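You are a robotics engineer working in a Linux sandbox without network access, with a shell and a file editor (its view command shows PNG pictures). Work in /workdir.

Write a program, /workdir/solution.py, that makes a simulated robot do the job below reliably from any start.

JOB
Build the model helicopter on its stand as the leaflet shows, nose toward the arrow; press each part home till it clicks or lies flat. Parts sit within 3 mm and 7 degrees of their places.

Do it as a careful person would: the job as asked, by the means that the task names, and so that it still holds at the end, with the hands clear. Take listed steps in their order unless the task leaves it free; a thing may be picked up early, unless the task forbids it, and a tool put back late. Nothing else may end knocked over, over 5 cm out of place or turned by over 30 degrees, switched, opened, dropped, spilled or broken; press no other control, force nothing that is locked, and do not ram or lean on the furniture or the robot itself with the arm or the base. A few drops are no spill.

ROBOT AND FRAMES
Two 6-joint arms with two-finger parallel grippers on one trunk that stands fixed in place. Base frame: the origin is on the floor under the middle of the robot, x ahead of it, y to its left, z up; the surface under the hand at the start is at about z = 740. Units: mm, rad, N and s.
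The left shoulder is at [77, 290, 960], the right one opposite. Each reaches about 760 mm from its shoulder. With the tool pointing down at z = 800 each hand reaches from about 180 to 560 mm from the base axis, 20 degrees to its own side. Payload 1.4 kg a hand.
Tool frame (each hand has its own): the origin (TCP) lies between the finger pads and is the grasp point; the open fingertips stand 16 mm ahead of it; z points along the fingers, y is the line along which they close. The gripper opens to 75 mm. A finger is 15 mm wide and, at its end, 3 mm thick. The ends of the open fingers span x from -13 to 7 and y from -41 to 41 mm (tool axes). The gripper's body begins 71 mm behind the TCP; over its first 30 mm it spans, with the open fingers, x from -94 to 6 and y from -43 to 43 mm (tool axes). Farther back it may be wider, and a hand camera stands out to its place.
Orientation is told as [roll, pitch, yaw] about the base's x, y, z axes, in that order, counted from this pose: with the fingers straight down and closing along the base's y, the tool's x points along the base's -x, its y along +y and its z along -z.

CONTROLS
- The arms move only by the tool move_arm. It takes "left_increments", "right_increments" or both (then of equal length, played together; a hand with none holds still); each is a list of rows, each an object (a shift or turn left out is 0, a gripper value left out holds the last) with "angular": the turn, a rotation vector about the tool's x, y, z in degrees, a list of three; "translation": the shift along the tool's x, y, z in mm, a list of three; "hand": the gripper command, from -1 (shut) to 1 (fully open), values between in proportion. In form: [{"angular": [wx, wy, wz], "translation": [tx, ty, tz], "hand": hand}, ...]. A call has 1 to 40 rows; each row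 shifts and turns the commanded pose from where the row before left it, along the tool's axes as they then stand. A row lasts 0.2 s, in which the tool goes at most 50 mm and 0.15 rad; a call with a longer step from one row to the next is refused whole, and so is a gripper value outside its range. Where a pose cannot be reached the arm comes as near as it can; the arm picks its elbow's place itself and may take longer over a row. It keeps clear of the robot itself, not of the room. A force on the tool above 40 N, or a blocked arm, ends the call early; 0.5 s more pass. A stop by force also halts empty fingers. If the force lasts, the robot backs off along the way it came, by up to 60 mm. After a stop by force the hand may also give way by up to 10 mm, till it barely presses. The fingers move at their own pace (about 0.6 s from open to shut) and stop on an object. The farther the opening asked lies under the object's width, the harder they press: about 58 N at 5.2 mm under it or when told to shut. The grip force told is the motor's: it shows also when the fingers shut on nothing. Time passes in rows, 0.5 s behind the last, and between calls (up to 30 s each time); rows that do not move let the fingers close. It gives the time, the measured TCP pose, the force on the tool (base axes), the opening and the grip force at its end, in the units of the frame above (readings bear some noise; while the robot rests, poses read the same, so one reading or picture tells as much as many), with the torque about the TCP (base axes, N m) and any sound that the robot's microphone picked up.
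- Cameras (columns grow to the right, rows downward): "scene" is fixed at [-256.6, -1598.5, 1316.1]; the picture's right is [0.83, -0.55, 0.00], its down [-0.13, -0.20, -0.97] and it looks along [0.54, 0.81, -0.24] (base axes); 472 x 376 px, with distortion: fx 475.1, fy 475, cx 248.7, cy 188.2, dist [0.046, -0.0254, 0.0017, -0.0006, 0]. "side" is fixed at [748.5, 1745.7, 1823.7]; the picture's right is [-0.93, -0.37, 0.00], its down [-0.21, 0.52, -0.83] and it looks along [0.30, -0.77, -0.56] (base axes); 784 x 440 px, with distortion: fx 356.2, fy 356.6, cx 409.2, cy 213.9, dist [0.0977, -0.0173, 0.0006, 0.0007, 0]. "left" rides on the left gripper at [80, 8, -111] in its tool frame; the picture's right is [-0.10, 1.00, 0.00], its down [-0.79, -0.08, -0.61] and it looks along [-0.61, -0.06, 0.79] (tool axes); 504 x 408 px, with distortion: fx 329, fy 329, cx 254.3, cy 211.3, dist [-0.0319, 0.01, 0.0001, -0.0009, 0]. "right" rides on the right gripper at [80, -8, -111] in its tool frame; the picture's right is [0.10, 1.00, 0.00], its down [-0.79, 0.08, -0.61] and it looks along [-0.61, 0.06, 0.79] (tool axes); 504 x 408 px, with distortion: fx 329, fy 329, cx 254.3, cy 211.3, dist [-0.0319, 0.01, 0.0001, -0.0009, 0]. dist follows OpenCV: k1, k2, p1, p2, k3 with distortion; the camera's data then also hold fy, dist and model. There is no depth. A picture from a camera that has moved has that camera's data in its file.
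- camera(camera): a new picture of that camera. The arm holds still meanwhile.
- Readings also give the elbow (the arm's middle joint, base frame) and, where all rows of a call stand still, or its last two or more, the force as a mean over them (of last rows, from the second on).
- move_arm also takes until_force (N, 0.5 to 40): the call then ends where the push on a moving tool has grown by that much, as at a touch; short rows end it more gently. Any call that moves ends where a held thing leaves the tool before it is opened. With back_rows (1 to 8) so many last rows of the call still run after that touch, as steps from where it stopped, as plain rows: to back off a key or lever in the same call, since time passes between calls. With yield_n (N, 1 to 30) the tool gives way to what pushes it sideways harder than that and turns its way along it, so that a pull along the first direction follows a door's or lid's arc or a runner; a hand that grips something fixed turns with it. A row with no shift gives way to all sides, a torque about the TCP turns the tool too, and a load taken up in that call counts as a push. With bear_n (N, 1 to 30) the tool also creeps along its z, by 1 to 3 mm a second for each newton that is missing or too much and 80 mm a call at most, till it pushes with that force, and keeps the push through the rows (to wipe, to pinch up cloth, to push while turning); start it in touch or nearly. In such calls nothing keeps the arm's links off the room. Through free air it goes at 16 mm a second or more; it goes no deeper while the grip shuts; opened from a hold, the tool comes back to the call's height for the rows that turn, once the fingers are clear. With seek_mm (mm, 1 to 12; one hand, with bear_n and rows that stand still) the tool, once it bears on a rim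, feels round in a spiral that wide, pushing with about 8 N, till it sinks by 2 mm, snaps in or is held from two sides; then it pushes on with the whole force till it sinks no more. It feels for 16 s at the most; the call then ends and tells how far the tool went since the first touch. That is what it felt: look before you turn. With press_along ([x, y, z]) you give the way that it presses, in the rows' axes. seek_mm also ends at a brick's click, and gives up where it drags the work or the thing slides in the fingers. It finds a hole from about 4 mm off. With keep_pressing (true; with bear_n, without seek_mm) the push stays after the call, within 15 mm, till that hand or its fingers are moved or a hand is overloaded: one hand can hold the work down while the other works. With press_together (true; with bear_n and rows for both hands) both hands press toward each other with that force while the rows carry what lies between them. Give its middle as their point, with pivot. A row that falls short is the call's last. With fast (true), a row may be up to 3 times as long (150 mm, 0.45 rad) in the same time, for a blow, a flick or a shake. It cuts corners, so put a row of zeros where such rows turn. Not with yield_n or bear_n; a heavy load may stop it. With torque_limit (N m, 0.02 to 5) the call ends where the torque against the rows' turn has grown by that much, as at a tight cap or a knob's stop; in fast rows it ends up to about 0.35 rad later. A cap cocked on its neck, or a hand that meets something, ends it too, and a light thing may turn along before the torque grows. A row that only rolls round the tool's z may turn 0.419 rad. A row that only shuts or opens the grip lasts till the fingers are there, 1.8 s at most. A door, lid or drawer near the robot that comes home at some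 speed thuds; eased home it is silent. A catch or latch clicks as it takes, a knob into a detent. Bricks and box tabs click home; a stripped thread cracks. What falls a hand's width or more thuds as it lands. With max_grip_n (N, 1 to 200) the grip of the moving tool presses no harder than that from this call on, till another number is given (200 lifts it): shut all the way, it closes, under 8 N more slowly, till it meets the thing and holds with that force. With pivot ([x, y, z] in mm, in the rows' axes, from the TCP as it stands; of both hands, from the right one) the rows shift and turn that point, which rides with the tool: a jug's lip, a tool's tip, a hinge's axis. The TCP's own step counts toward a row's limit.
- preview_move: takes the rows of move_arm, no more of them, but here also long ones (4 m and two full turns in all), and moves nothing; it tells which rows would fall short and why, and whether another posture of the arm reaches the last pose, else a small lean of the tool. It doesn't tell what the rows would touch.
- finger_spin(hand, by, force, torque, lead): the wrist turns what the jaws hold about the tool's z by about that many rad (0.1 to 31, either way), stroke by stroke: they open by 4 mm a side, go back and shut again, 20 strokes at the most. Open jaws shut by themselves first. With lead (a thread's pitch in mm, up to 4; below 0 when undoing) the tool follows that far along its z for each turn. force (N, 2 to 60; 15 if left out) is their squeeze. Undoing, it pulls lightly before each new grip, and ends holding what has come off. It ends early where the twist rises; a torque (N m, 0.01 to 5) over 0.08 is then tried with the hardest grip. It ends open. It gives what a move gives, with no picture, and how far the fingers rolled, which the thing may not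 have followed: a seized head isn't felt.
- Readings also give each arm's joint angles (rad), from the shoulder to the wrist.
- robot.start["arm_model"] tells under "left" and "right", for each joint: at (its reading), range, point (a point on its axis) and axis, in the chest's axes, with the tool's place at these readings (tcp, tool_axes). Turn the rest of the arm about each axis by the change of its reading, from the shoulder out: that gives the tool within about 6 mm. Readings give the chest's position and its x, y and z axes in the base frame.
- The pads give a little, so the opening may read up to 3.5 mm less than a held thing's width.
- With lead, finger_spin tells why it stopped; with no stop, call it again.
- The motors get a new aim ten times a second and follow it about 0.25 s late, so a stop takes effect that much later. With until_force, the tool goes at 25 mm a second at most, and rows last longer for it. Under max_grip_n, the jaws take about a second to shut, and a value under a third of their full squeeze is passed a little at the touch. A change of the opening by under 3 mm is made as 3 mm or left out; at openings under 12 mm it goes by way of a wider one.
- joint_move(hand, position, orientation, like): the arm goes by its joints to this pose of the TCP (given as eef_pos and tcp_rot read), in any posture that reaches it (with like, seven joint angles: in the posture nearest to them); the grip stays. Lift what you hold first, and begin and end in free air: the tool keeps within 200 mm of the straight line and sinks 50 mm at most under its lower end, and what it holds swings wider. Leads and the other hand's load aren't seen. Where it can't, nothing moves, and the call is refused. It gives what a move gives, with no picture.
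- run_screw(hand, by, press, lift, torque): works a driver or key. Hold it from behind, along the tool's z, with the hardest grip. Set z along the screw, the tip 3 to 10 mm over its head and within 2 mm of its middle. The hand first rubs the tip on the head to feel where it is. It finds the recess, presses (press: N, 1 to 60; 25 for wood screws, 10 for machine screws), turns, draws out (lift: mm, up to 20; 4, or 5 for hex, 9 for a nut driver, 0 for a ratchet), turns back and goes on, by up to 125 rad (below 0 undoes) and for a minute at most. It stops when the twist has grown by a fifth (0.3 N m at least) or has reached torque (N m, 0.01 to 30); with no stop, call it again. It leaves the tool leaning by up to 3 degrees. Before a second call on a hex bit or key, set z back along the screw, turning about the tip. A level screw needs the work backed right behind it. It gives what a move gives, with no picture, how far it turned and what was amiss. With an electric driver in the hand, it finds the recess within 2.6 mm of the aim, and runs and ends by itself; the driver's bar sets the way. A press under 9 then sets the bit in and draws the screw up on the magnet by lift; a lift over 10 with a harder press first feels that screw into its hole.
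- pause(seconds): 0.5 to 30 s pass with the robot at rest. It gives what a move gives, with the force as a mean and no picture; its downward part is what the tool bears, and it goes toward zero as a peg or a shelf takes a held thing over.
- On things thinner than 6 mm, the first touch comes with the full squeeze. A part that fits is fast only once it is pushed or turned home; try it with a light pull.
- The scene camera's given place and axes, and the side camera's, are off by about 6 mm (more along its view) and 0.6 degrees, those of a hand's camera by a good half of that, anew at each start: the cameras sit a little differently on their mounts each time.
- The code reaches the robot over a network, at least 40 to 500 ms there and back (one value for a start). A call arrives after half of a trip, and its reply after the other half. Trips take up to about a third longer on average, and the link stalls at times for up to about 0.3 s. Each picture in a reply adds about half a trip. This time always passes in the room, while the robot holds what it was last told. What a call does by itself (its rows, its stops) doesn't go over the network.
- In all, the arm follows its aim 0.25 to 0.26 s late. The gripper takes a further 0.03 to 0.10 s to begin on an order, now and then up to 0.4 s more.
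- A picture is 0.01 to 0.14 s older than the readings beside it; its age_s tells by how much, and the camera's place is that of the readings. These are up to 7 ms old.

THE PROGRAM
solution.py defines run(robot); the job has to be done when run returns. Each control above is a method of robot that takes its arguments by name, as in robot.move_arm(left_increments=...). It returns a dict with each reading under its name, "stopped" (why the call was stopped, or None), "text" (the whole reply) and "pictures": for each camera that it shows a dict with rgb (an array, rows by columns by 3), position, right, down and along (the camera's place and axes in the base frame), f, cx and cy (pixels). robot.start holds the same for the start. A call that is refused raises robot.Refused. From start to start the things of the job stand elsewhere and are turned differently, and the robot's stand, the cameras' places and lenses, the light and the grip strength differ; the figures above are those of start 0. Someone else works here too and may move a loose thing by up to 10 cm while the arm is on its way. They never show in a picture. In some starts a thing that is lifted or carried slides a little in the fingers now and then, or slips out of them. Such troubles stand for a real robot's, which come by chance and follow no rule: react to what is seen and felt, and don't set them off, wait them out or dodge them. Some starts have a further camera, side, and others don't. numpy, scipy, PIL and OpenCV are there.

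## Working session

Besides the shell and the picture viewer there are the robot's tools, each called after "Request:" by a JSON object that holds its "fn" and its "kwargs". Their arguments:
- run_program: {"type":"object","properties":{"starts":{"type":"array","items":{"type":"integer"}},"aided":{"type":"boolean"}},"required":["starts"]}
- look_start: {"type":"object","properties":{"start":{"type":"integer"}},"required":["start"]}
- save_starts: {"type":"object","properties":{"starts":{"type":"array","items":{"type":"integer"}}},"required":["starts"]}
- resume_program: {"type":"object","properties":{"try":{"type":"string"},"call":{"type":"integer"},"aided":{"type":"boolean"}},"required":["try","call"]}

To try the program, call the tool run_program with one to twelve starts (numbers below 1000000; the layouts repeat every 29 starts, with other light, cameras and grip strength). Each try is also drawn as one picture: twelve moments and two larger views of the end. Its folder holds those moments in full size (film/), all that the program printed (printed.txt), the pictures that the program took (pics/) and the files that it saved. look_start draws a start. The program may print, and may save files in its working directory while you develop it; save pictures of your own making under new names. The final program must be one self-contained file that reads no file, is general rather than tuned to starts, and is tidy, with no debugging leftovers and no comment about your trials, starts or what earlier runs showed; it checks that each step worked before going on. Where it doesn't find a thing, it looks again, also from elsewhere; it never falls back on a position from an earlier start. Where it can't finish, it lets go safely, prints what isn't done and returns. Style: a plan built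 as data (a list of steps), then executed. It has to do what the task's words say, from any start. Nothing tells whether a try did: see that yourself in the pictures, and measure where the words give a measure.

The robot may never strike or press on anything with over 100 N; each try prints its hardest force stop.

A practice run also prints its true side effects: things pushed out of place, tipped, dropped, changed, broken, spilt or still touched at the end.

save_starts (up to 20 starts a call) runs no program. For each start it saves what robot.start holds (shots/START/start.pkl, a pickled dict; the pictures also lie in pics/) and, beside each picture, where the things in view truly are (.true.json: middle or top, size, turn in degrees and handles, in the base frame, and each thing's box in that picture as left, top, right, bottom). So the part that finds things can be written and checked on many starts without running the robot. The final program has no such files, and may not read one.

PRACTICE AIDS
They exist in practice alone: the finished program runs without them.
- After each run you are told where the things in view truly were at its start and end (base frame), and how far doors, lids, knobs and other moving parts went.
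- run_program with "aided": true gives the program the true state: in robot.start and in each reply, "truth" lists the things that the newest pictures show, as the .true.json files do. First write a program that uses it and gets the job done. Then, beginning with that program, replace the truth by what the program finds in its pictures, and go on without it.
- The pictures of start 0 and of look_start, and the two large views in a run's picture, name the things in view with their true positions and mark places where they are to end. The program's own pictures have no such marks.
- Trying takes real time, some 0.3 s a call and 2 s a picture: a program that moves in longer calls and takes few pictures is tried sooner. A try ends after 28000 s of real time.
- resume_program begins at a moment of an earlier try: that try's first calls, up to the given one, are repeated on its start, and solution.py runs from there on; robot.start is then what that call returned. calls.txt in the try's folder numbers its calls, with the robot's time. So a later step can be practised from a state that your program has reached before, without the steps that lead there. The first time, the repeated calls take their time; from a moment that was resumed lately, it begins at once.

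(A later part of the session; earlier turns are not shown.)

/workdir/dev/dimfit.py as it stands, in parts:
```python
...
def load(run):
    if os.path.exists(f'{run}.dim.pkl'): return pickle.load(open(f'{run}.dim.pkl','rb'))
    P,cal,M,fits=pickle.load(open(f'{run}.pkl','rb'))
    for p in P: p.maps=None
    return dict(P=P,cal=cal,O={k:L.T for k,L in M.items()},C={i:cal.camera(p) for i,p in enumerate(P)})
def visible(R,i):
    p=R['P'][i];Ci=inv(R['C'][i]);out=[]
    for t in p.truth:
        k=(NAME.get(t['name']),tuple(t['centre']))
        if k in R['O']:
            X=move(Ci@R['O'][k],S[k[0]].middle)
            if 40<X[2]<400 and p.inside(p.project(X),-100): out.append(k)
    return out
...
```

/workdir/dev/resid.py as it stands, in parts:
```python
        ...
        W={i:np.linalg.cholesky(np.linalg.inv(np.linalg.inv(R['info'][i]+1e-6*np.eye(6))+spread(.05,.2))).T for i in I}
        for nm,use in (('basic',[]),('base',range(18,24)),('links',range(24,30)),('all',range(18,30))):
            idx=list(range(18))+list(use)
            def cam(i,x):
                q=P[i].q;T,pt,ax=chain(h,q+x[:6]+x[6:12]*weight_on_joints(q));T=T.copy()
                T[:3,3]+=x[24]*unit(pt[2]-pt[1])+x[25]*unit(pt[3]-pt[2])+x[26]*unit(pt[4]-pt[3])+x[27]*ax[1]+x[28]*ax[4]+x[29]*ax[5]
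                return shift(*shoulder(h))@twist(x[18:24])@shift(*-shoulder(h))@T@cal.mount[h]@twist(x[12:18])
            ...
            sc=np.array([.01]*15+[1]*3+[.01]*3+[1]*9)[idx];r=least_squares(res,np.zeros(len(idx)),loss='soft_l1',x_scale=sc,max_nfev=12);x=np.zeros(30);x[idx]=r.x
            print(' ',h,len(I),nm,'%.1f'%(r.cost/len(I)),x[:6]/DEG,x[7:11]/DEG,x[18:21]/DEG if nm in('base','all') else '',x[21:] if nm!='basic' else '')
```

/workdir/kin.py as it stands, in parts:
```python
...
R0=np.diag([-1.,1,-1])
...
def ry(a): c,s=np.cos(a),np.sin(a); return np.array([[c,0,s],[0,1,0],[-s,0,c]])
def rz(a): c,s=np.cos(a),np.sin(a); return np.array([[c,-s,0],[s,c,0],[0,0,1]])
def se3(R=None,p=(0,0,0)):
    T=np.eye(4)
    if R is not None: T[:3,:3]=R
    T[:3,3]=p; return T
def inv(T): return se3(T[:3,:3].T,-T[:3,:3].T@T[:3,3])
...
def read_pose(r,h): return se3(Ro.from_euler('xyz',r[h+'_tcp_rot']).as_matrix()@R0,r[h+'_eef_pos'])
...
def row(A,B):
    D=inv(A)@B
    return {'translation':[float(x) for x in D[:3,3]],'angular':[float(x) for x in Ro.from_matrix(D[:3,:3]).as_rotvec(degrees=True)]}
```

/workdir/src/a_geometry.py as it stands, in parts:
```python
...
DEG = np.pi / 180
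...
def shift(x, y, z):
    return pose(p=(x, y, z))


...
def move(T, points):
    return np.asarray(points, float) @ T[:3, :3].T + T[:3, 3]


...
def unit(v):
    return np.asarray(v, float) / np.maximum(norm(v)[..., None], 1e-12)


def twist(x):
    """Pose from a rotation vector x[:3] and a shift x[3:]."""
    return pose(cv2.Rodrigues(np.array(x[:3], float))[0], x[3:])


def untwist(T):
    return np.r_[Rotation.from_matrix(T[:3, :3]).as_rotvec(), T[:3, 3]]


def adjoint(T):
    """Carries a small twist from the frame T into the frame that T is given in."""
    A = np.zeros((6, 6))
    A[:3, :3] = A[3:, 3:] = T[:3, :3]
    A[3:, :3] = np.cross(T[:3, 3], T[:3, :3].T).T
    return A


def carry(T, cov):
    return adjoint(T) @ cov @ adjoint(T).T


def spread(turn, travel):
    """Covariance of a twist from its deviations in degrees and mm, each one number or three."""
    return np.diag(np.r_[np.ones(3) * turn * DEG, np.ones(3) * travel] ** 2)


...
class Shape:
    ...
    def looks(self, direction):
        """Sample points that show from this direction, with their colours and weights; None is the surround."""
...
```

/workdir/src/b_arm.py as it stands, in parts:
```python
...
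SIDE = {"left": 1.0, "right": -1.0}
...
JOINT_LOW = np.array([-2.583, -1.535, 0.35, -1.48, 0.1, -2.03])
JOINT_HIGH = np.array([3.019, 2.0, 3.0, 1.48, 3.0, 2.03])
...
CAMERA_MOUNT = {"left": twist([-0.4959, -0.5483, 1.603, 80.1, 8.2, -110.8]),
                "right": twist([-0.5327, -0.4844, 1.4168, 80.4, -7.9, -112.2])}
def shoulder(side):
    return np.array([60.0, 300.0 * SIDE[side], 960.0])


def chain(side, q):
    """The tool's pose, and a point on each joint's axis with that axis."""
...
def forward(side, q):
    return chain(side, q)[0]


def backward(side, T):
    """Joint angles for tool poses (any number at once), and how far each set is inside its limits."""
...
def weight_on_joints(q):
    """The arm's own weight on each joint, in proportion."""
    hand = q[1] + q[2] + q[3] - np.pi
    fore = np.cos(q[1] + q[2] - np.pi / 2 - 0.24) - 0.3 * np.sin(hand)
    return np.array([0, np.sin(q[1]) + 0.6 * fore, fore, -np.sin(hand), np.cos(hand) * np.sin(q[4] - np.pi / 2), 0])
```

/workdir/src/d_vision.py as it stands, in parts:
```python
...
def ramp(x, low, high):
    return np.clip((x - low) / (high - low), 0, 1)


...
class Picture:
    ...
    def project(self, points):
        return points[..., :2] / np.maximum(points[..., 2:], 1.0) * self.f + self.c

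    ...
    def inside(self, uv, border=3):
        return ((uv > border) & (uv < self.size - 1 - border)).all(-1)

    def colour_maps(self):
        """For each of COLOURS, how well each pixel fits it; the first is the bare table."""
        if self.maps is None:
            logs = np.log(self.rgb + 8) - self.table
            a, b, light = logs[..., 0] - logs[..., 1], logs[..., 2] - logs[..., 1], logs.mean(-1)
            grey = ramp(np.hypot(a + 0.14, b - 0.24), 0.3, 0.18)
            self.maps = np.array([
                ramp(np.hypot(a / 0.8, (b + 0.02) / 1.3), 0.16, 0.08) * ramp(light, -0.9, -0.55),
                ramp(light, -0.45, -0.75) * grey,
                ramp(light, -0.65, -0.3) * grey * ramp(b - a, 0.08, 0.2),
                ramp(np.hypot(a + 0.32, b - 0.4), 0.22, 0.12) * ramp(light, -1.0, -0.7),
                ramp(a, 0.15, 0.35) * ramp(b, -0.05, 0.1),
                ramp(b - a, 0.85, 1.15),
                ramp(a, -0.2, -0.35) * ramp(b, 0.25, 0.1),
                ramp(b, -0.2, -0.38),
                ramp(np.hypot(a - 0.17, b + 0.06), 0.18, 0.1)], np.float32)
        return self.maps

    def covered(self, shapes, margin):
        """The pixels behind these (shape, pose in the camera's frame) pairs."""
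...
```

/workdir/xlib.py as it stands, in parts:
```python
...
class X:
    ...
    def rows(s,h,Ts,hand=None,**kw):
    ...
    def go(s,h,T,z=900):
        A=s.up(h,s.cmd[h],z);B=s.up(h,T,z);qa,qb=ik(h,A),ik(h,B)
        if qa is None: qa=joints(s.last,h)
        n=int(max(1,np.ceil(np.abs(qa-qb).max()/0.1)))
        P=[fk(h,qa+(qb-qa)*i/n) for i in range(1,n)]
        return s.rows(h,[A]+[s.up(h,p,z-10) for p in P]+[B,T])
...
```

```bash
cd /workdir/dev; python3 - <<'E'
s=open('resid.py').read()
s=s.replace("(('basic',[]),('base',range(18,24)),('links',range(24,30)),('all',range(18,30)))","(('base',range(18,24)),('btrans',range(21,24)),('rad',[19,23,24,25]),('b+rad',range(18,26)),('b+tool',[*range(18,24),26,27,28]),('b+sag',[*range(18,24),29]))")
s=s.replace("T[:3,3]+=x[24]*unit(pt[2]-pt[1])+x[25]*unit(pt[3]-pt[2])+x[26]*unit(pt[4]-pt[3])+x[27]*ax[1]+x[28]*ax[4]+x[29]*ax[5]","T[:3,3]+=x[24]*unit(pt[1]-pt[0])+x[25]*ax[1]+T[:3,:3]@x[26:29];T=shift(*pt[0])@twist(np.r_[ax[1]*x[29]*.01*weight_on_joints(q)[1],0,0,0])@shift(*-pt[0])@T")
s=s.replace("x[18:21]/DEG if nm in('base','all') else ''","x[18:21]/DEG").replace("x[:6]/DEG,x[7:11]/DEG,","x[7:11]/DEG,")
s+="""            if nm=='base':
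                E=np.array([untwist(inv(G@C[i])@cam(i,x)) for i in I]);good=[j for j,i in enumerate(I) if np.linalg.eigvalsh(R['info'][i][:3,:3]).min()>3e5];print('     rms',len(good),E[good].std(0)/([DEG]*3+[1]*3))
"""
open('resid.py','w').write(s)
E
python3 resid.py 012_start0
```

```text
012_start0 gauge 1.066750143968912 [ 5.44 -1.76] res [0.37 0.58]
  left 63 base 4.8 [ 0.52  0.33  0.77 -0.5 ] [ 0.05 -0.51  0.  ] [-0.62 -1.83 -0.5   0.    0.    0.    0.    0.    0.  ]
     rms 54 [0.13 0.14 0.13 0.55 0.73 0.52]
  left 63 btrans 5.9 [ 0.52  0.72  0.73 -0.45] [0. 0. 0.] [ 0.32 -1.91  0.27  0.    0.    0.    0.    0.    0.  ]
  left 63 rad 5.6 [ 0.37  0.35  0.72 -0.46] [ 0.   -0.46  0.  ] [ 0.    0.    1.52 -0.63 -1.71  0.    0.    0.    0.  ]
  left 63 b+rad 4.8 [ 0.48  0.34  0.76 -0.49] [ 0.05 -0.5   0.  ] [-0.5  -1.86 -0.33 -0.37  0.07  0.    0.    0.    0.  ]
  left 63 b+tool 4.8 [ 0.52  0.33  0.79 -0.52] [ 0.05 -0.51  0.  ] [-0.6  -1.84 -0.21  0.    0.    0.57  0.59  0.35  0.  ]
  left 63 b+sag 4.8 [-0.42  0.33  0.77 -0.5 ] [ 0.05 -0.51  0.  ] [-0.6  -1.86 -0.29  0.    0.    0.    0.    0.    1.6 ]
  right 48 base 4.0 [ 0.47  0.27  0.96 -0.58] [-0.02 -0.22 -0.  ] [11.59  0.44 -3.48  0.    0.    0.    0.    0.    0.  ]
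     rms 46 [0.14 0.14 0.12 0.52 0.58 0.47]
  right 48 btrans 4.6 [ 0.39  0.66  0.97 -0.74] [0. 0. 0.] [12.33  0.37 -2.25  0.    0.    0.    0.    0.    0.  ]
  right 48 rad 17.1 [ 0.27  0.06  1.44 -0.93] [ 0.   -1.46  0.  ] [ 0.    0.   -1.48  8.46 -2.51  0.    0.    0.    0.  ]
  right 48 b+rad 4.0 [ 0.38  0.29  0.94 -0.56] [-0.04 -0.19  0.  ] [11.8   0.55 -3.25 -0.74 -0.02  0.    0.    0.    0.  ]
  right 48 b+tool 4.0 [ 0.47  0.27  0.94 -0.55] [-0.02 -0.21 -0.  ] [11.61  0.45 -3.61  0.    0.    0.77 -0.1  -0.58  0.  ]
  right 48 b+sag 7.4 [ 0.06  0.13  1.04 -0.38] [ 0.11 -0.75  0.3 ] [ 7.72  0.23 -0.08  0.    0.    0.    0.    0.   -0.11]
```

```bash
cd /workdir; cat > src/e_calibration.py <<'E'
from d_vision import *
# ---------------------------------------------------------------- where the hands truly are

# The errors of an arm: six joint offsets, six sags under its weight, twists of its foot and of its camera.
USUAL_ERRORS = np.r_[np.zeros(6), 0, 0.5, 0.3, 0.85, -0.55, np.zeros(13)] * DEG
ERROR_DOUBT = np.r_[np.full(6, 1.8 * DEG), np.full(6, 0.25 * DEG), np.full(3, 0.5 * DEG), 1.5, 1.5, 3,
                    np.full(3, 0.35 * DEG), 2.5, 2.5, 4.5]
PICTURE_DOUBT = spread(0.12, 0.45)


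class Landmark:
    """A thing at rest on the table, for as long as it stays where it is."""

    def __init__(self, T):
        self.T, self.column = T, None

    def freedom(self):
        """Its own twists for a turn about the vertical and for shifts along x and y."""
        R = self.T[:3, :3]
        return np.array([np.r_[R[2], 0, 0, 0], np.r_[0, 0, 0, R[0]], np.r_[0, 0, 0, R[1]]]).T


class Calibration:
    """The errors of both arms and their cameras, solved together with the landmarks' places."""

    def __init__(self):
        self.errors = dict.fromkeys(SIDE, USUAL_ERRORS)
        self.columns = {side: 24 * i + np.arange(24) for i, side in enumerate(SIDE)}
        self.cov, self.landmarks, self.sightings = np.diag(np.tile(ERROR_DOUBT, 2) ** 2), [], []

    def mount(self, side):
        return CAMERA_MOUNT[side] @ twist(self.errors[side][18:])

    def foot(self, side):
        return shift(*shoulder(side)) @ twist(self.errors[side][12:18]) @ shift(*-shoulder(side))

    def slack(self, side, q):
        return self.errors[side][:6] + self.errors[side][6:12] * weight_on_joints(q)

    def tool(self, side, q):
        return self.foot(side) @ forward(side, q + self.slack(side, q))

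    def camera(self, picture):
        return self.tool(picture.side, picture.q) @ self.mount(picture.side)

    def reading(self, side, T):
        """The joint readings at which the tool truly has the pose T, and how far they are inside the limits."""
        q, room = backward(side, inv(self.foot(side)) @ T)
        q = q - self.slack(side, q - self.slack(side, q))
        return q, np.minimum(room, np.minimum(q - JOINT_LOW, JOINT_HIGH - q).min(-1))

    def predict(self, side, q, landmark):
        """The pose in the camera's frame of a landmark (None: the fingers), and its derivatives."""
        J, k = np.zeros((6, len(self.cov))), self.columns[side]
        seen = inv(self.mount(side))
        if landmark:
            T, points, axes = chain(side, q + self.slack(side, q))
            local = inv(self.foot(side)) @ landmark.T
            seen, back = seen @ inv(T) @ local, -adjoint(inv(local))
            joints = back @ np.c_[axes, np.cross(points, axes)].T
            J[:, k[:18]] = np.c_[joints, joints * weight_on_joints(q), back @ adjoint(shift(*shoulder(side)))]
            if landmark.column:
                J[:, landmark.column:landmark.column + 3] = landmark.freedom()
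        J[:, k[18:]] = -adjoint(inv(seen))
        return seen, J

    def expect(self, picture, landmark):
        """The pose that this picture should show, with its covariance."""
        seen, J = self.predict(picture.side, picture.q, landmark)
        return seen, J @ self.cov @ J.T + carry(inv(seen), PICTURE_DOUBT) * (1 if landmark else 0.1)

    def add(self, picture, landmark, fit, radius):
        if landmark and not landmark.column:
            landmark.column = len(self.cov)
            self.landmarks.append(landmark)
            self.cov = np.pad(self.cov, (0, 3))
            self.cov[-3:, -3:] = np.diag([0.1, 5, 5]) ** 2
        cov = np.linalg.inv(fit.info + np.linalg.inv(spread(20, 50)))
        depth = np.r_[0, 0, 0, inv(fit.T)[:3, 3]] * (0.15 / radius)
        cov_seen = cov + np.outer(depth, depth) + spread(12 / radius, 0.1)
        cov_seen += carry(inv(fit.T), PICTURE_DOUBT) * bool(landmark)
        self.sightings.append((picture.side, picture.q, landmark, inv(fit.T), cov @ fit.pull, cov_seen))

    def solve(self, rounds=2):
        """Gauss-Newton steps in which sightings that disagree count less."""
        prior = np.r_[np.tile(ERROR_DOUBT, 2) ** -2, np.full(3 * len(self.landmarks), 1e-4)]
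        for _ in range(rounds):
            H, g = np.diag(prior), np.zeros(len(prior))
            g[:48] = prior[:48] * np.concatenate([self.errors[side] - USUAL_ERRORS for side in SIDE])
            for side, q, landmark, back, offset, cov in self.sightings:
                seen, J = self.predict(side, q, landmark)
                miss = untwist(back @ seen) - offset
                trust = np.linalg.solve(cov, J).T / (1 + miss @ np.linalg.solve(cov + J @ self.cov @ J.T, miss) / 15)
                H += trust @ J
                g += trust @ miss
            self.cov = np.linalg.inv(H)
            step = -self.cov @ g
            self.errors = {side: self.errors[side] + step[k] for side, k in self.columns.items()}
            for mark in self.landmarks:
                mark.T = mark.T @ twist(mark.freedom() @ step[mark.column:mark.column + 3])
E
python3 - <<'E'
s=open('src/b_arm.py').read()
a=s.index("    hand = q[1]")
s=s[:a]+"""    _, upper, fore, hand, lean, _ = np.moveaxis(q, -1, 0)
    hand = upper + fore + hand - np.pi
    fore = np.cos(upper + fore - np.pi / 2 - 0.24) - 0.3 * np.sin(hand)
    return np.stack([0 * fore, np.sin(upper) + 0.6 * fore, fore, -np.sin(hand), -np.cos(hand) * np.cos(lean), 0 * fore], -1)
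"""
open('src/b_arm.py','w').write(s)
E
cd dev; cat > cols.py <<'E'
from dimfit import *
import collections
F=collections.defaultdict(list)
for run in ('012_start0','012_start1','012_start2','012_start20'):
    R=load(run)
    for i,p in enumerate(R['P']):
        if p.tag=='x': continue
        logs=np.log(p.rgb+8)-p.table;f=np.dstack([logs[...,0]-logs[...,1],logs[...,2]-logs[...,1],logs.mean(-1)]).astype(np.float32);m=p.covered([(hand(p.opening),inv(R['cal'].__dict__['mount'][p.side]))],4)
        for k in visible(R,i):
            T=inv(R['C'][i])@R['O'][k];pts,col=S[k[0]].looks(inv(T)[:3,3]-S[k[0]].middle);uv=p.project(move(T,pts));ok=p.inside(uv)
            for u,c in zip(uv[ok].round().astype(int),col[ok]):
                if not m[u[1],u[0]]: F[(str(c),k[0] if c else '')].append(f[u[1],u[0]])
import matplotlib
E
sed -i '$d' cols.py; cat >> cols.py <<'E'
ims=[]
for k in sorted(F):
    v=np.array(F[k]);print(k,*(np.percentile(v[:,j],[10,30,50,70,90]) for j in range(3)))
pickle.dump(dict(F),open('cols.pkl','wb'))
E
python3 cols.py
```

```text
('None', '') [-0.01 -0.    0.    0.01  0.03] [-0.03 -0.01 -0.    0.01  0.03] [-0.45 -0.22 -0.11 -0.03  0.06]
('blue', 'battery') [-0.42 -0.37 -0.34 -0.27 -0.21] [0.45 0.57 0.65 0.7  0.75] [-0.92 -0.7  -0.26 -0.18  0.07]
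('blue', 'swash') [-0.75 -0.7  -0.61 -0.42 -0.19] [0.33 0.54 0.7  0.73 0.78] [-1.02 -0.51 -0.24 -0.18 -0.11]
('brown', 'block') [0.09 0.11 0.14 0.18 0.21] [-0.24 -0.19 -0.11 -0.08 -0.04] [-1.04 -0.84 -0.57 -0.22 -0.13]
('dark', 'block') [0.13 0.19 0.25 0.31 0.36] [-0.56 -0.43 -0.32 -0.2  -0.12] [-1.96 -1.65 -1.32 -0.97 -0.53]
('dark', 'flybar') [-0.13 -0.09 -0.05 -0.02  0.01] [0.01 0.07 0.13 0.2  0.25] [-1.2  -0.98 -0.85 -0.68 -0.35]
('dark', 'frame') [-0.15 -0.14 -0.13 -0.08  0.01] [0.02 0.18 0.25 0.26 0.28] [-1.65 -1.25 -1.01 -0.8  -0.33]
('dark', 'lower') [-0.15 -0.14 -0.12 -0.06 -0.  ] [0.02 0.15 0.24 0.27 0.28] [-1.09 -0.86 -0.76 -0.66 -0.32]
('dark', 'motor') [-0.13 -0.07 -0.02  0.01  0.04] [-0.04  0.01  0.07  0.17  0.24] [-1.42 -1.15 -0.92 -0.69 -0.22]
('dark', 'receiver') [-0.43 -0.35 -0.28 -0.2  -0.15] [0.01 0.08 0.15 0.22 0.27] [-0.8  -0.74 -0.7  -0.65 -0.54]
('dark', 'spacer') [0.08 0.13 0.2  0.32 0.48] [-1.04 -0.81 -0.69 -0.57 -0.42] [-2.03 -1.63 -1.2  -0.87 -0.52]
('dark', 'stand') [-0.24 -0.2  -0.17 -0.16 -0.14] [0.27 0.29 0.3  0.32 0.35] [-1.74 -1.22 -0.92 -0.79 -0.66]
('dark', 'swash') [-0.99 -0.91 -0.77 -0.69 -0.55] [0.71 0.77 0.84 0.94 1.06] [-1.97 -1.52 -1.22 -0.96 -0.53]
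('dark', 'tail') [-0.15 -0.13 -0.06 -0.01  0.02] [0.   0.08 0.16 0.25 0.27] [-1.49 -1.2  -0.9  -0.73 -0.58]
('dark', 'upper') [0.9  1.27 1.33 1.52 1.61] [0.24 0.25 0.26 0.28 0.29] [-2.18 -1.98 -1.73 -1.39 -0.91]
('gold', 'motor') [-0.01  0.03  0.08  0.11  0.15] [-0.76 -0.57 -0.43 -0.14  0.04] [-1.22 -0.7  -0.52 -0.36 -0.17]
('gold', 'spacer') [0.02 0.06 0.14 0.23 0.27] [-0.96 -0.72 -0.47 -0.36 -0.23] [-0.89 -0.75 -0.5  -0.2  -0.01]
('gold', 'stand') [-0.1  -0.07 -0.05 -0.04 -0.03] [-0.76 -0.67 -0.54 -0.39 -0.18] [-0.12 -0.    0.05  0.09  0.15]
('green', 'receiver') [-0.52 -0.46 -0.39 -0.28 -0.15] [-0.29 -0.24 -0.15 -0.08 -0.04] [-1.16 -1.   -0.75 -0.42 -0.31]
('light', 'flybar') [-0.15 -0.12 -0.08 -0.05  0.01] [0.   0.11 0.17 0.23 0.27] [-0.34 -0.13  0.07  0.25  0.44]
('light', 'frame') [-0.15 -0.13 -0.11 -0.07 -0.  ] [0.04 0.15 0.22 0.25 0.27] [-1.04 -0.62 -0.19  0.09  0.31]
('light', 'gear') [-0.13 -0.13 -0.12 -0.1  -0.07] [0.13 0.18 0.2  0.21 0.22] [-0.14  0.1   0.23  0.32  0.38]
('light', 'motor') [-0.15 -0.14 -0.11 -0.03  0.02] [-0.02  0.09  0.22  0.26  0.27] [-0.81 -0.38 -0.18  0.11  0.39]
('light', 'shaft') [-0.12 -0.1  -0.09 -0.07 -0.05] [0.09 0.13 0.15 0.17 0.21] [-0.36 -0.17 -0.06  0.04  0.2 ]
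('light', 'tail') [-0.14 -0.12 -0.1  -0.06 -0.  ] [0.1  0.18 0.22 0.24 0.26] [-0.29 -0.11  0.09  0.26  0.4 ]
('red', 'canopy') [-0.16 -0.12  0.33  0.71  0.97] [0.02 0.12 0.25 0.28 0.31] [-1.28 -1.03 -0.85 -0.66 -0.39]
('red', 'tail') [0.3  0.52 0.59 0.68 0.86] [-0.    0.06  0.19  0.25  0.27] [-1.12 -0.81 -0.44 -0.34 -0.2 ]
('red', 'upper') [0.42 0.57 0.66 0.76 0.95] [0.09 0.2  0.24 0.25 0.27] [-0.63 -0.5  -0.38 -0.27 -0.16]
('slate', 'stand') [-0.26 -0.25 -0.24 -0.23 -0.16] [0.24 0.33 0.34 0.35 0.36] [-0.69 -0.47 -0.4  -0.34 -0.27]
```

```bash
cd /workdir/dev; python3 - <<'E'
from dimfit import *
import collections
R=load('012_start0');G=collections.defaultdict(list)
for i,p in enumerate(R['P']):
    for k in visible(R,i):
        if k[0]!='canopy': continue
        T=inv(R['C'][i])@R['O'][k];m=p.covered([(S['canopy'],T)],0)&~p.covered([(hand(p.opening),inv(R['cal'].__dict__['mount'][p.side]))],4);v,u=np.nonzero(m[:230]);v=v[::3];u=u[::3]
        if not len(u): continue
        rays=p.rays(np.c_[u,v])@T[:3,:3];eye=inv(T)[:3,3];t,_=S['canopy'].hit(eye,rays);ok=np.isfinite(t);X=eye+t[ok,None]*rays[ok];red=p.rgb[v,u][ok];red=red[:,0]>1.5*red[:,1]
        for x,r in zip(X,red): G[int(x[0]//6),int(x[2]//4)].append(r)
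for z in range(10,-1,-1): print('%2d'%(z*4),' '.join('%d'%(9.99*np.mean(G[x,z])) if G[x,z] else ' ' for x in range(-8,8)))
E
python3 - <<'E'
s=open('../src/d_vision.py').read()
a=s.index("            grey = ramp(");b=s.index("        return self.maps")
s=s[:a]+"""            cool, plain = 0.87 * b - 0.5 * a, ramp(np.abs(0.87 * a + 0.5 * b), 0.18, 0.1)
            self.maps = np.array([
                ramp(np.hypot(a, b / 1.4), 0.09, 0.045) * ramp(light, -0.95, -0.6),
                ramp(light, -0.4, -0.65) * plain * ramp(cool, 0.55, 0.42),
                ramp(light, -0.7, -0.35) * plain * ramp(cool, 0.04, 0.12) * ramp(cool, 0.42, 0.34),
                ramp(light, -1.0, -0.7) * plain * ramp(cool, 0.28, 0.35) * ramp(cool, 0.62, 0.52),
                ramp(a, 0.12, 0.3) * ramp(b, -0.15, -0.03),
                ramp(cool, 0.42, 0.55),
                ramp(a, -0.08, -0.2) * ramp(b, 0.1, 0.0),
                ramp(b, -0.1, -0.28) * ramp(a, -0.25, -0.15),
                ramp(a, 0.04, 0.09) * ramp(a, 0.33, 0.25) * ramp(b, 0.04, -0.02) * ramp(b, -0.4, -0.28)], np.float32)
"""+s[b:]
open('../src/d_vision.py','w').write(s)
E
```

```text
40                   0 0 5 9 9 9 9
36               0 0 0 0 4 9 9 9 9
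32             0 0 0 0 0 5 9 9 9 9
28         0 0 0 0 0 1 4 8 9 9 9 8
24       9 8 0 0 4 8 9 9 9 9 9 9 8
20     9 9 9 3 9 9 9 9 9 9 9 9 9 9
16     9 9 9 9 9 9 9 9 9 9 9 9 9 9
12   9 9 9 9 9 9 9 9 9 9 9 9 9 9 9
 8 9 9 9 9 9 9 9 9 9 9 9 9 9 9 9 9
 4 9 9 9 9 9 9 9 9 9 9 9 9 9 9 9 9
 0 9 9 9 9 9 9 9 9 9 9 9 9 9 9 9 9
```

```bash
cd /workdir
cat > e4.py <<'E'
def run(robot):
    np.set_printoptions(precision=1,suppress=True,linewidth=200)
    x=X(robot);h='left'
    def step(d,n=1,**kw):
        T=x.cmd[h].copy();T[:3,3]+=d;r=row(x.cmd[h],T);x.cmd[h]=T
        x.last=robot.move_arm(left_increments=[r]+[{}]*n,**kw);return read_pose(x.last,h)
    def err(T):
        M=read_pose(x.last,h);return np.r_[(M-T)[:3,3],Ro.from_matrix(M[:3,:3]@T[:3,:3].T).as_rotvec(degrees=True)]
    for T in (se3(R0,[450,60,850]),se3(rz(-.5)@ry(-.7)@R0,[560,0,860])):
        x.go(h,T);print('arrive',err(T),x.last['left_contact_force'])
        for i in range(2): step(0);print(' still',err(T),x.last['left_contact_force'])
        for i in range(5):
            e=err(T);C=x.cmd[h].copy();C[:3,3]-=e[:3];C[:3,:3]=Ro.from_rotvec(-e[3:],degrees=True).as_matrix()@C[:3,:3];x.rows(h,[C]);print(' corr',err(T),(C-T)[:3,3],x.last['left_contact_force'])
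        for ax in range(3):
            out=[]
            for s in [1]*7+[-1]*9+[1]*2:
                step(np.eye(3)[ax]*s,0);out.append(err(T)[:3])
            print('axis',ax);print(np.array(out).T)
    T=se3(R0,[280,380,790]);x.go(h,T);x.last=robot.move_arm(left_increments=[{'hand':-1}])
    r=robot.move_arm(left_increments=[{'translation':[0,0,2]}]*30,until_force=6);print(r['text'])
    r=robot.move_arm(left_increments=[{}]*10,bear_n=10);print(r['text'])
    r=robot.move_arm(left_increments=[{}]*10,bear_n=20);print(r['left_eef_pos'],r['left_contact_force'],r['stopped'],r['time'])
    r=robot.move_arm(left_increments=[{}]*5);print(r['left_eef_pos'],r['left_contact_force'],r['stopped'],r['time'])
    r=robot.move_arm(left_increments=[{'translation':[0,0,-30]},{},{}]);print(r['left_eef_pos'],r['left_contact_force'],r['stopped'],list(r))
E
cat kin.py xlib.py e4.py > solution.py
```

```text
(no output)
```

Request:
{"fn": "run_program", "kwargs": {"starts": [0], "aided": true}}

```text
start 0: the program ran to its end; ended at 123 s after 131 calls; force stops 0; side effects: none; picture: runs/013_start0/film.png
truly, at the start (base frame, mm): building stand middle [475.0, -10.0, 749.0], turned -90.0 degrees; flight battery middle [559.0, 420.0, 749.0], turned -98.0 degrees; swashplate middle [281.0, -204.0, 746.0], turned 137.0 degrees; lower rotor middle [628.0, 119.0, 747.0], turned -93.0 degrees; rotor spacer middle [568.0, 37.0, 749.0], turned -140.0 degrees; upper rotor middle [649.0, -174.0, 747.0], turned -93.0 degrees; landing gear middle [357.0, 197.0, 757.0], turned 132.0 degrees; helicopter frame middle [526.0, 211.0, 758.0], turned -80.0 degrees; motor middle [346.0, -267.0, 749.0], turned 82.0 degrees; motor middle [475.0, -350.0, 749.0],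 turned 86.0 degrees; main shaft middle [566.0, -383.0, 756.0], turned 164.0 degrees; receiver middle [551.0, -151.0, 749.0], turned 91.0 degrees; tail boom middle [410.0, -190.0, 757.0], turned 169.0 degrees; canopy middle [473.0, 423.0, 761.0], turned 73.0 degrees; flybar middle [346.0, -20.0, 749.0], turned 119.0 degrees; shaft block middle [572.0, -280.0, 755.0], turned -90.0 degrees
truly, at the end (base frame, mm): building stand middle [475.0, -10.0, 749.0], turned -90.0 degrees; flight battery middle [559.0, 420.0, 749.0], turned -98.0 degrees; swashplate middle [281.0, -204.0, 746.0], turned 137.0 degrees; lower rotor middle [628.0, 119.0, 747.0], turned -93.0 degrees; rotor spacer middle [568.0, 37.0, 749.0], turned -140.0 degrees; upper rotor middle [649.0, -174.0, 747.0], turned -93.0 degrees; landing gear middle [357.0, 197.0, 757.0], turned 132.0 degrees; helicopter frame middle [526.0, 211.0, 758.0], turned -80.0 degrees; motor middle [346.0, -267.0, 749.0], turned 82.0 degrees; motor middle [475.0, -350.0, 749.0], turned 86.0 degrees; main shaft middle [566.0, -383.0, 756.0], turned 164.0 degrees; receiver middle [551.0, -151.0, 749.0], turned 91.0 degrees; tail boom middle [410.0, -190.0, 757.0], turned 169.0 degrees; canopy middle [473.0, 423.0, 761.0], turned 73.0 degrees; flybar middle [346.0, -20.0, 749.0], turned 119.0 degrees; shaft block middle [572.0, -280.0, 755.0], turned -90.0 degrees
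 1.3  2.   2.1  1.3  1.1  1.3  1.5  0.5  0.6 -0.6 -0.9 -0.5 -1. ]]
time: 115.5
left_eef_pos: [280.1, 379.7, 755.9]
left_tcp_rot: [0.0, 0.004, -0.002]
left_contact_force: [0.4, -0.1, 0.2]
left_wrist_torque: [-0.01, 0.0, 0.0]
left_gripper_width: 0.0
left_grasp_force: 44.3
left_joint angles: [-0.291, 0.426, 0.0, 2.332, 0.389, 1.573, -0.293]
left_elbow: [184.0, 337.0, 1200.0]
right_eef_pos: [348.9, -186.3, 956.8]
right_tcp_rot: [0.005, 0.0, -0.003]
right_contact_force: [0.3, 0.3, 0.2]
right_wrist_torque: [0.01, 0.01, 0.05]
right_gripper_width: 74.9
right_grasp_force: 0.1
right_joint angles: [0.326, 0.305, 0.0, 1.564, 1.271, 1.566, 0.33]
right_elbow: [154.0, -267.9, 1212.1]
left joints allow a turn about the tool's z of: [1.745, -2.443]
chest position: [-0.1, 0.1, 960.1]
chest axes: [[1.0, 0.0, 0.0], [0.0, 1.0, 0.0], [0.0, 0.0, 1.0]]
stopped in row 21 (left hand): the force on the tool changed by as much as was asked; the commanded pose now lies on the row's line, as far along as the tool got
time: 118.1
left_eef_pos: [280.2, 380.7, 754.7]
left_tcp_rot: [0.002, 0.002, 0.0]
left_contact_force: [0.1, -0.9, 10.9]
left_mean force: [-0.48, -0.82, 9.98]
left_wrist_torque: [0.04, 0.0, 0.04]
left_gripper_width: 0.0
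left_grasp_force: 44.5
left_joint angles: [-0.295, 0.428, 0.0, 2.332, 0.382, 1.573, -0.295]
left_elbow: [184.1, 338.0, 1199.9]
right_eef_pos: [348.8, -186.2, 956.8]
right_tcp_rot: [0.005, 0.0, -0.003]
right_contact_force: [-0.4, 0.0, 0.6]
right_mean force: [-0.05, -0.1, -0.05]
right_wrist_torque: [0.04, 0.02, -0.04]
right_gripper_width: 74.9
right_grasp_force: 0.1
right_joint angles: [0.326, 0.305, 0.0, 1.564, 1.271, 1.566, 0.33]
right_elbow: [154.0, -267.9, 1212.1]
left joints allow a turn about the tool's z of: [1.745, -2.443]
chest position: [-0.2, 0.0, 960.1]
chest axes: [[1.0, 0.0, 0.0001], [0.0, 1.0, 0.0002], [-0.0001, -0.0002, 1.0]]
[280.3, 380.7, 754.3] [-0.4, -1.4, 19.4] None 120.7
[280.3, 380.7, 754.3] [-1.7, -1.2, 19.5] None 122.2
[278.3, 379.3, 767.2] [0.0, -0.1, 0.4] None ['stopped', 'text', 'time', 'left_eef_pos', 'left_tcp_rot', 'left_contact_force', 'left_mean force', 'left_wrist_torque', 'left_gripper_width', 'left_grasp_force', 'left_joint angles', 'left_elbow', 'right_eef_pos', 'right_tcp_rot', 'right_contact_force', 'right_mean force', 'right_wrist_torque', 'right_gripper_width', 'right_grasp_force', 'right_joint angles', 'right_elbow', "left joints allow a turn about the tool's z of", 'chest position', 'chest axes', 'truth', 'pictures']
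```

```bash
cd /workdir; ls; ls src dev runs; head -40 runs/013_start0/printed.txt
```

```text
an.py
ba.py
cal0.py
cal_left.npy
cal_right.npy
dev
e1.py
e2.py
e3.py
e4.py
geo.py
info.pkl
kin.py
mdl.py
old
ortho.py
ov.py
pics
runs
shots
solution.py
src
start0
state.pkl
tl.py
v
xlib.py
dev:
012_start0.dim.pkl
012_start0.pkl
012_start1.dim.pkl
012_start1.pkl
012_start2.dim.pkl
012_start2.pkl
012_start20.dim.pkl
012_start20.pkl
D.pkl
cols.pkl
cols.py
det.py
det2.py
dimfit.py
ffit.py
o0.txt
ov.py
pm.py
resid.py
scene.py

runs:
002_start1
004_start0
005_start0
006_start0
007_start0
008_start0
009_start0
010_start0
011_start0
012_start0
012_start1
012_start2
012_start20
013_start0

src:
a_geometry.py
b_arm.py
d_vision.py
e_calibration.py
arrive [-0.9 -2.4  1.4 -0.4 -0.3 -0. ] [-0.7, 1.4, 0.4]
 still [-0.9 -2.4  1.4 -0.4 -0.2 -0. ] [-0.6, -0.1, -0.4]
 still [-0.9 -2.4  1.4 -0.4 -0.2 -0. ] [-0.6, -0.2, 0.7]
 corr [-0.5  1.6 -0.8  0.2  0.   0.1] [ 0.9  2.4 -1.4] [-2.9, 1.0, 0.2]
 corr [ 0.7  0.2 -0.1  0.2 -0.1  0. ] [ 1.4  0.8 -0.6] [-2.6, 0.5, -0.1]
 corr [ 1.2 -0.3  0.4 -0.   0.3  0.1] [ 0.7  0.6 -0.5] [-2.1, 1.0, -0.3]
 corr [-0.7  1.2 -3.8  0.1  0.5 -0.2] [-0.5  0.9 -0.9] [0.7, -0.4, 0.9]
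 corr [-0.1 -0.2  0.5  0.  -0.3  0.1] [ 0.2 -0.3  2.9] [1.1, -0.5, 0.3]
axis 0
[[ 1.5  2.   3.8  4.3  5.3  6.5  7.3  7.3  5.3  3.9  2.8  1.7  0.8 -0.5 -0.5 -1.9 -1.2  1.1]
 [ 0.  -1.1 -0.7 -0.9 -1.4 -1.2 -1.1 -1.3 -1.  -0.1 -0.1  0.   0.7  0.9  1.   1.1  1.2  1.1]
 [ 2.3  3.4  2.8  4.1  4.1  4.9  4.6  4.8  2.1  0.9  0.3 -0.1  0.   0.5  0.3  0.   0.6  3.2]]
axis 1
[[ 1.3  1.  -0.5 -0.6 -0.6 -0.3 -0.1 -0.2  0.   0.2  0.3  1.   1.   2.2  2.   1.3  2.3  0.1]
 [ 0.8  1.5  2.6  3.5  3.4  4.   5.6  3.9  4.1  4.1  3.   2.3  1.9  1.4  0.4 -1.1 -0.3  0.7]
 [ 3.8  2.8  1.   0.5  0.4  0.4 -0.1  1.   0.8  0.9  2.1  4.   4.   4.7  4.6  4.4  4.6  1.9]]
axis 2
[[ 0.1 -0.3  0.7 -0.1 -0.6 -0.8 -0.2 -0.2  0.  -0.9 -0.3  1.   1.1  0.2  1.  -1.  -0.4 -0.5]
 [ 0.9 -0.2 -0.4  0.3  0.2  0.2  0.5  0.4  0.9  0.6  1.4 -0.2  0.2  0.   0.9  1.7  0.5  1. ]
 [ 2.3  3.3  5.7  5.4  5.2  6.2  6.7  6.7  5.5  4.5  4.   5.9  5.2  4.1  3.4 -0.3  1.   1.3]]
arrive [0.2 2.2 1.3 0.1 0.3 0.3] [0.6, -0.5, -0.5]
 still [0.1 2.1 1.3 0.1 0.3 0.3] [0.0, 0.3, 0.4]
 still [0.1 2.1 1.3 0.1 0.3 0.3] [0.9, -1.2, 0.7]
 corr [-0.5  0.5 -1.9 -0.1  0.1  0.1] [-0.1 -2.1 -1.3] [0.3, 0.7, -0.6]
 corr [ 1.  -0.4  2.6  0.  -0.2 -0.2] [ 0.4 -2.6  0.6] [-1.7, 0.9, 0.0]
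 corr [ 0.1 -0.9 -0.6 -0.2 -0.4 -0.3] [-0.6 -2.2 -2. ] [1.6, 0.1, 0.8]
 corr [-1.1 -0.1 -0.5  0.2  0.2  0.1] [-0.7 -1.3 -1.4] [-4.3, 3.2, 0.8]
 corr [ 0.1 -0.   0.6  0.1 -0.   0.2] [ 0.4 -1.2 -0.9] [-0.9, 1.4, 0.4]
axis 0
[[ 2.2  2.3  3.5  4.6  5.7  7.5  8.6  8.5  7.4  6.   4.3  2.5  1.6  0.4 -0.7 -1.4 -1.3 -0.5]
 [-0.5 -0.3 -0.3 -1.3 -0.3 -0.7 -1.8 -1.9 -2.2 -1.4 -1.  -0.2  0.4  0.   0.6  1.1  1.   0.8]
 [ 1.6  1.1  1.3  1.5  1.7  1.6  1.5  1.7  0.6 -1.7 -3.8 -5.  -5.1 -5.7 -5.5 -5.6 -5.7 -4.6]]
axis 1
[[-0.4 -0.3 -1.   0.   0.   0.3 -0.8 -1.1 -1.  -0.9  0.5  1.2  2.1  1.6  1.3  1.8  1.8  2. ]
 [ 0.8  1.1  0.8  2.9  3.   4.5  5.4  5.8  5.5  4.7  2.4  1.7  1.1  0.3 -0.5 -2.1 -2.1 -1.7]
 [-4.3 -4.2 -5.  -4.9 -5.3 -5.6 -5.4 -5.9 -5.8 -5.6 -1.4 -0.6  0.5  0.5  0.6  0.6  0.7  0.8]]
axis 2
[[ 1.8  1.   1.4  1.2  0.7  0.5  0.   0.  -0.3 -0.5  0.1  0.6 -0.2  0.3  0.   0.1  0.2  0.1]
 [-1.7 -1.4 -1.4 -0.9 -0.5  0.6 -0.1 -0.2 -0.2 -0.5 -0.4 -0.  -0.7 -0.7 -1.  -1.3 -1.2 -0.8]
 [ 0.7  0.4  1.3  1.1  0.7  1.3  2.   2.1  1.3  1.1  1.3  1.5  0.5  0.6 -0.6 -0.9 -0.5 -1. ]]
```

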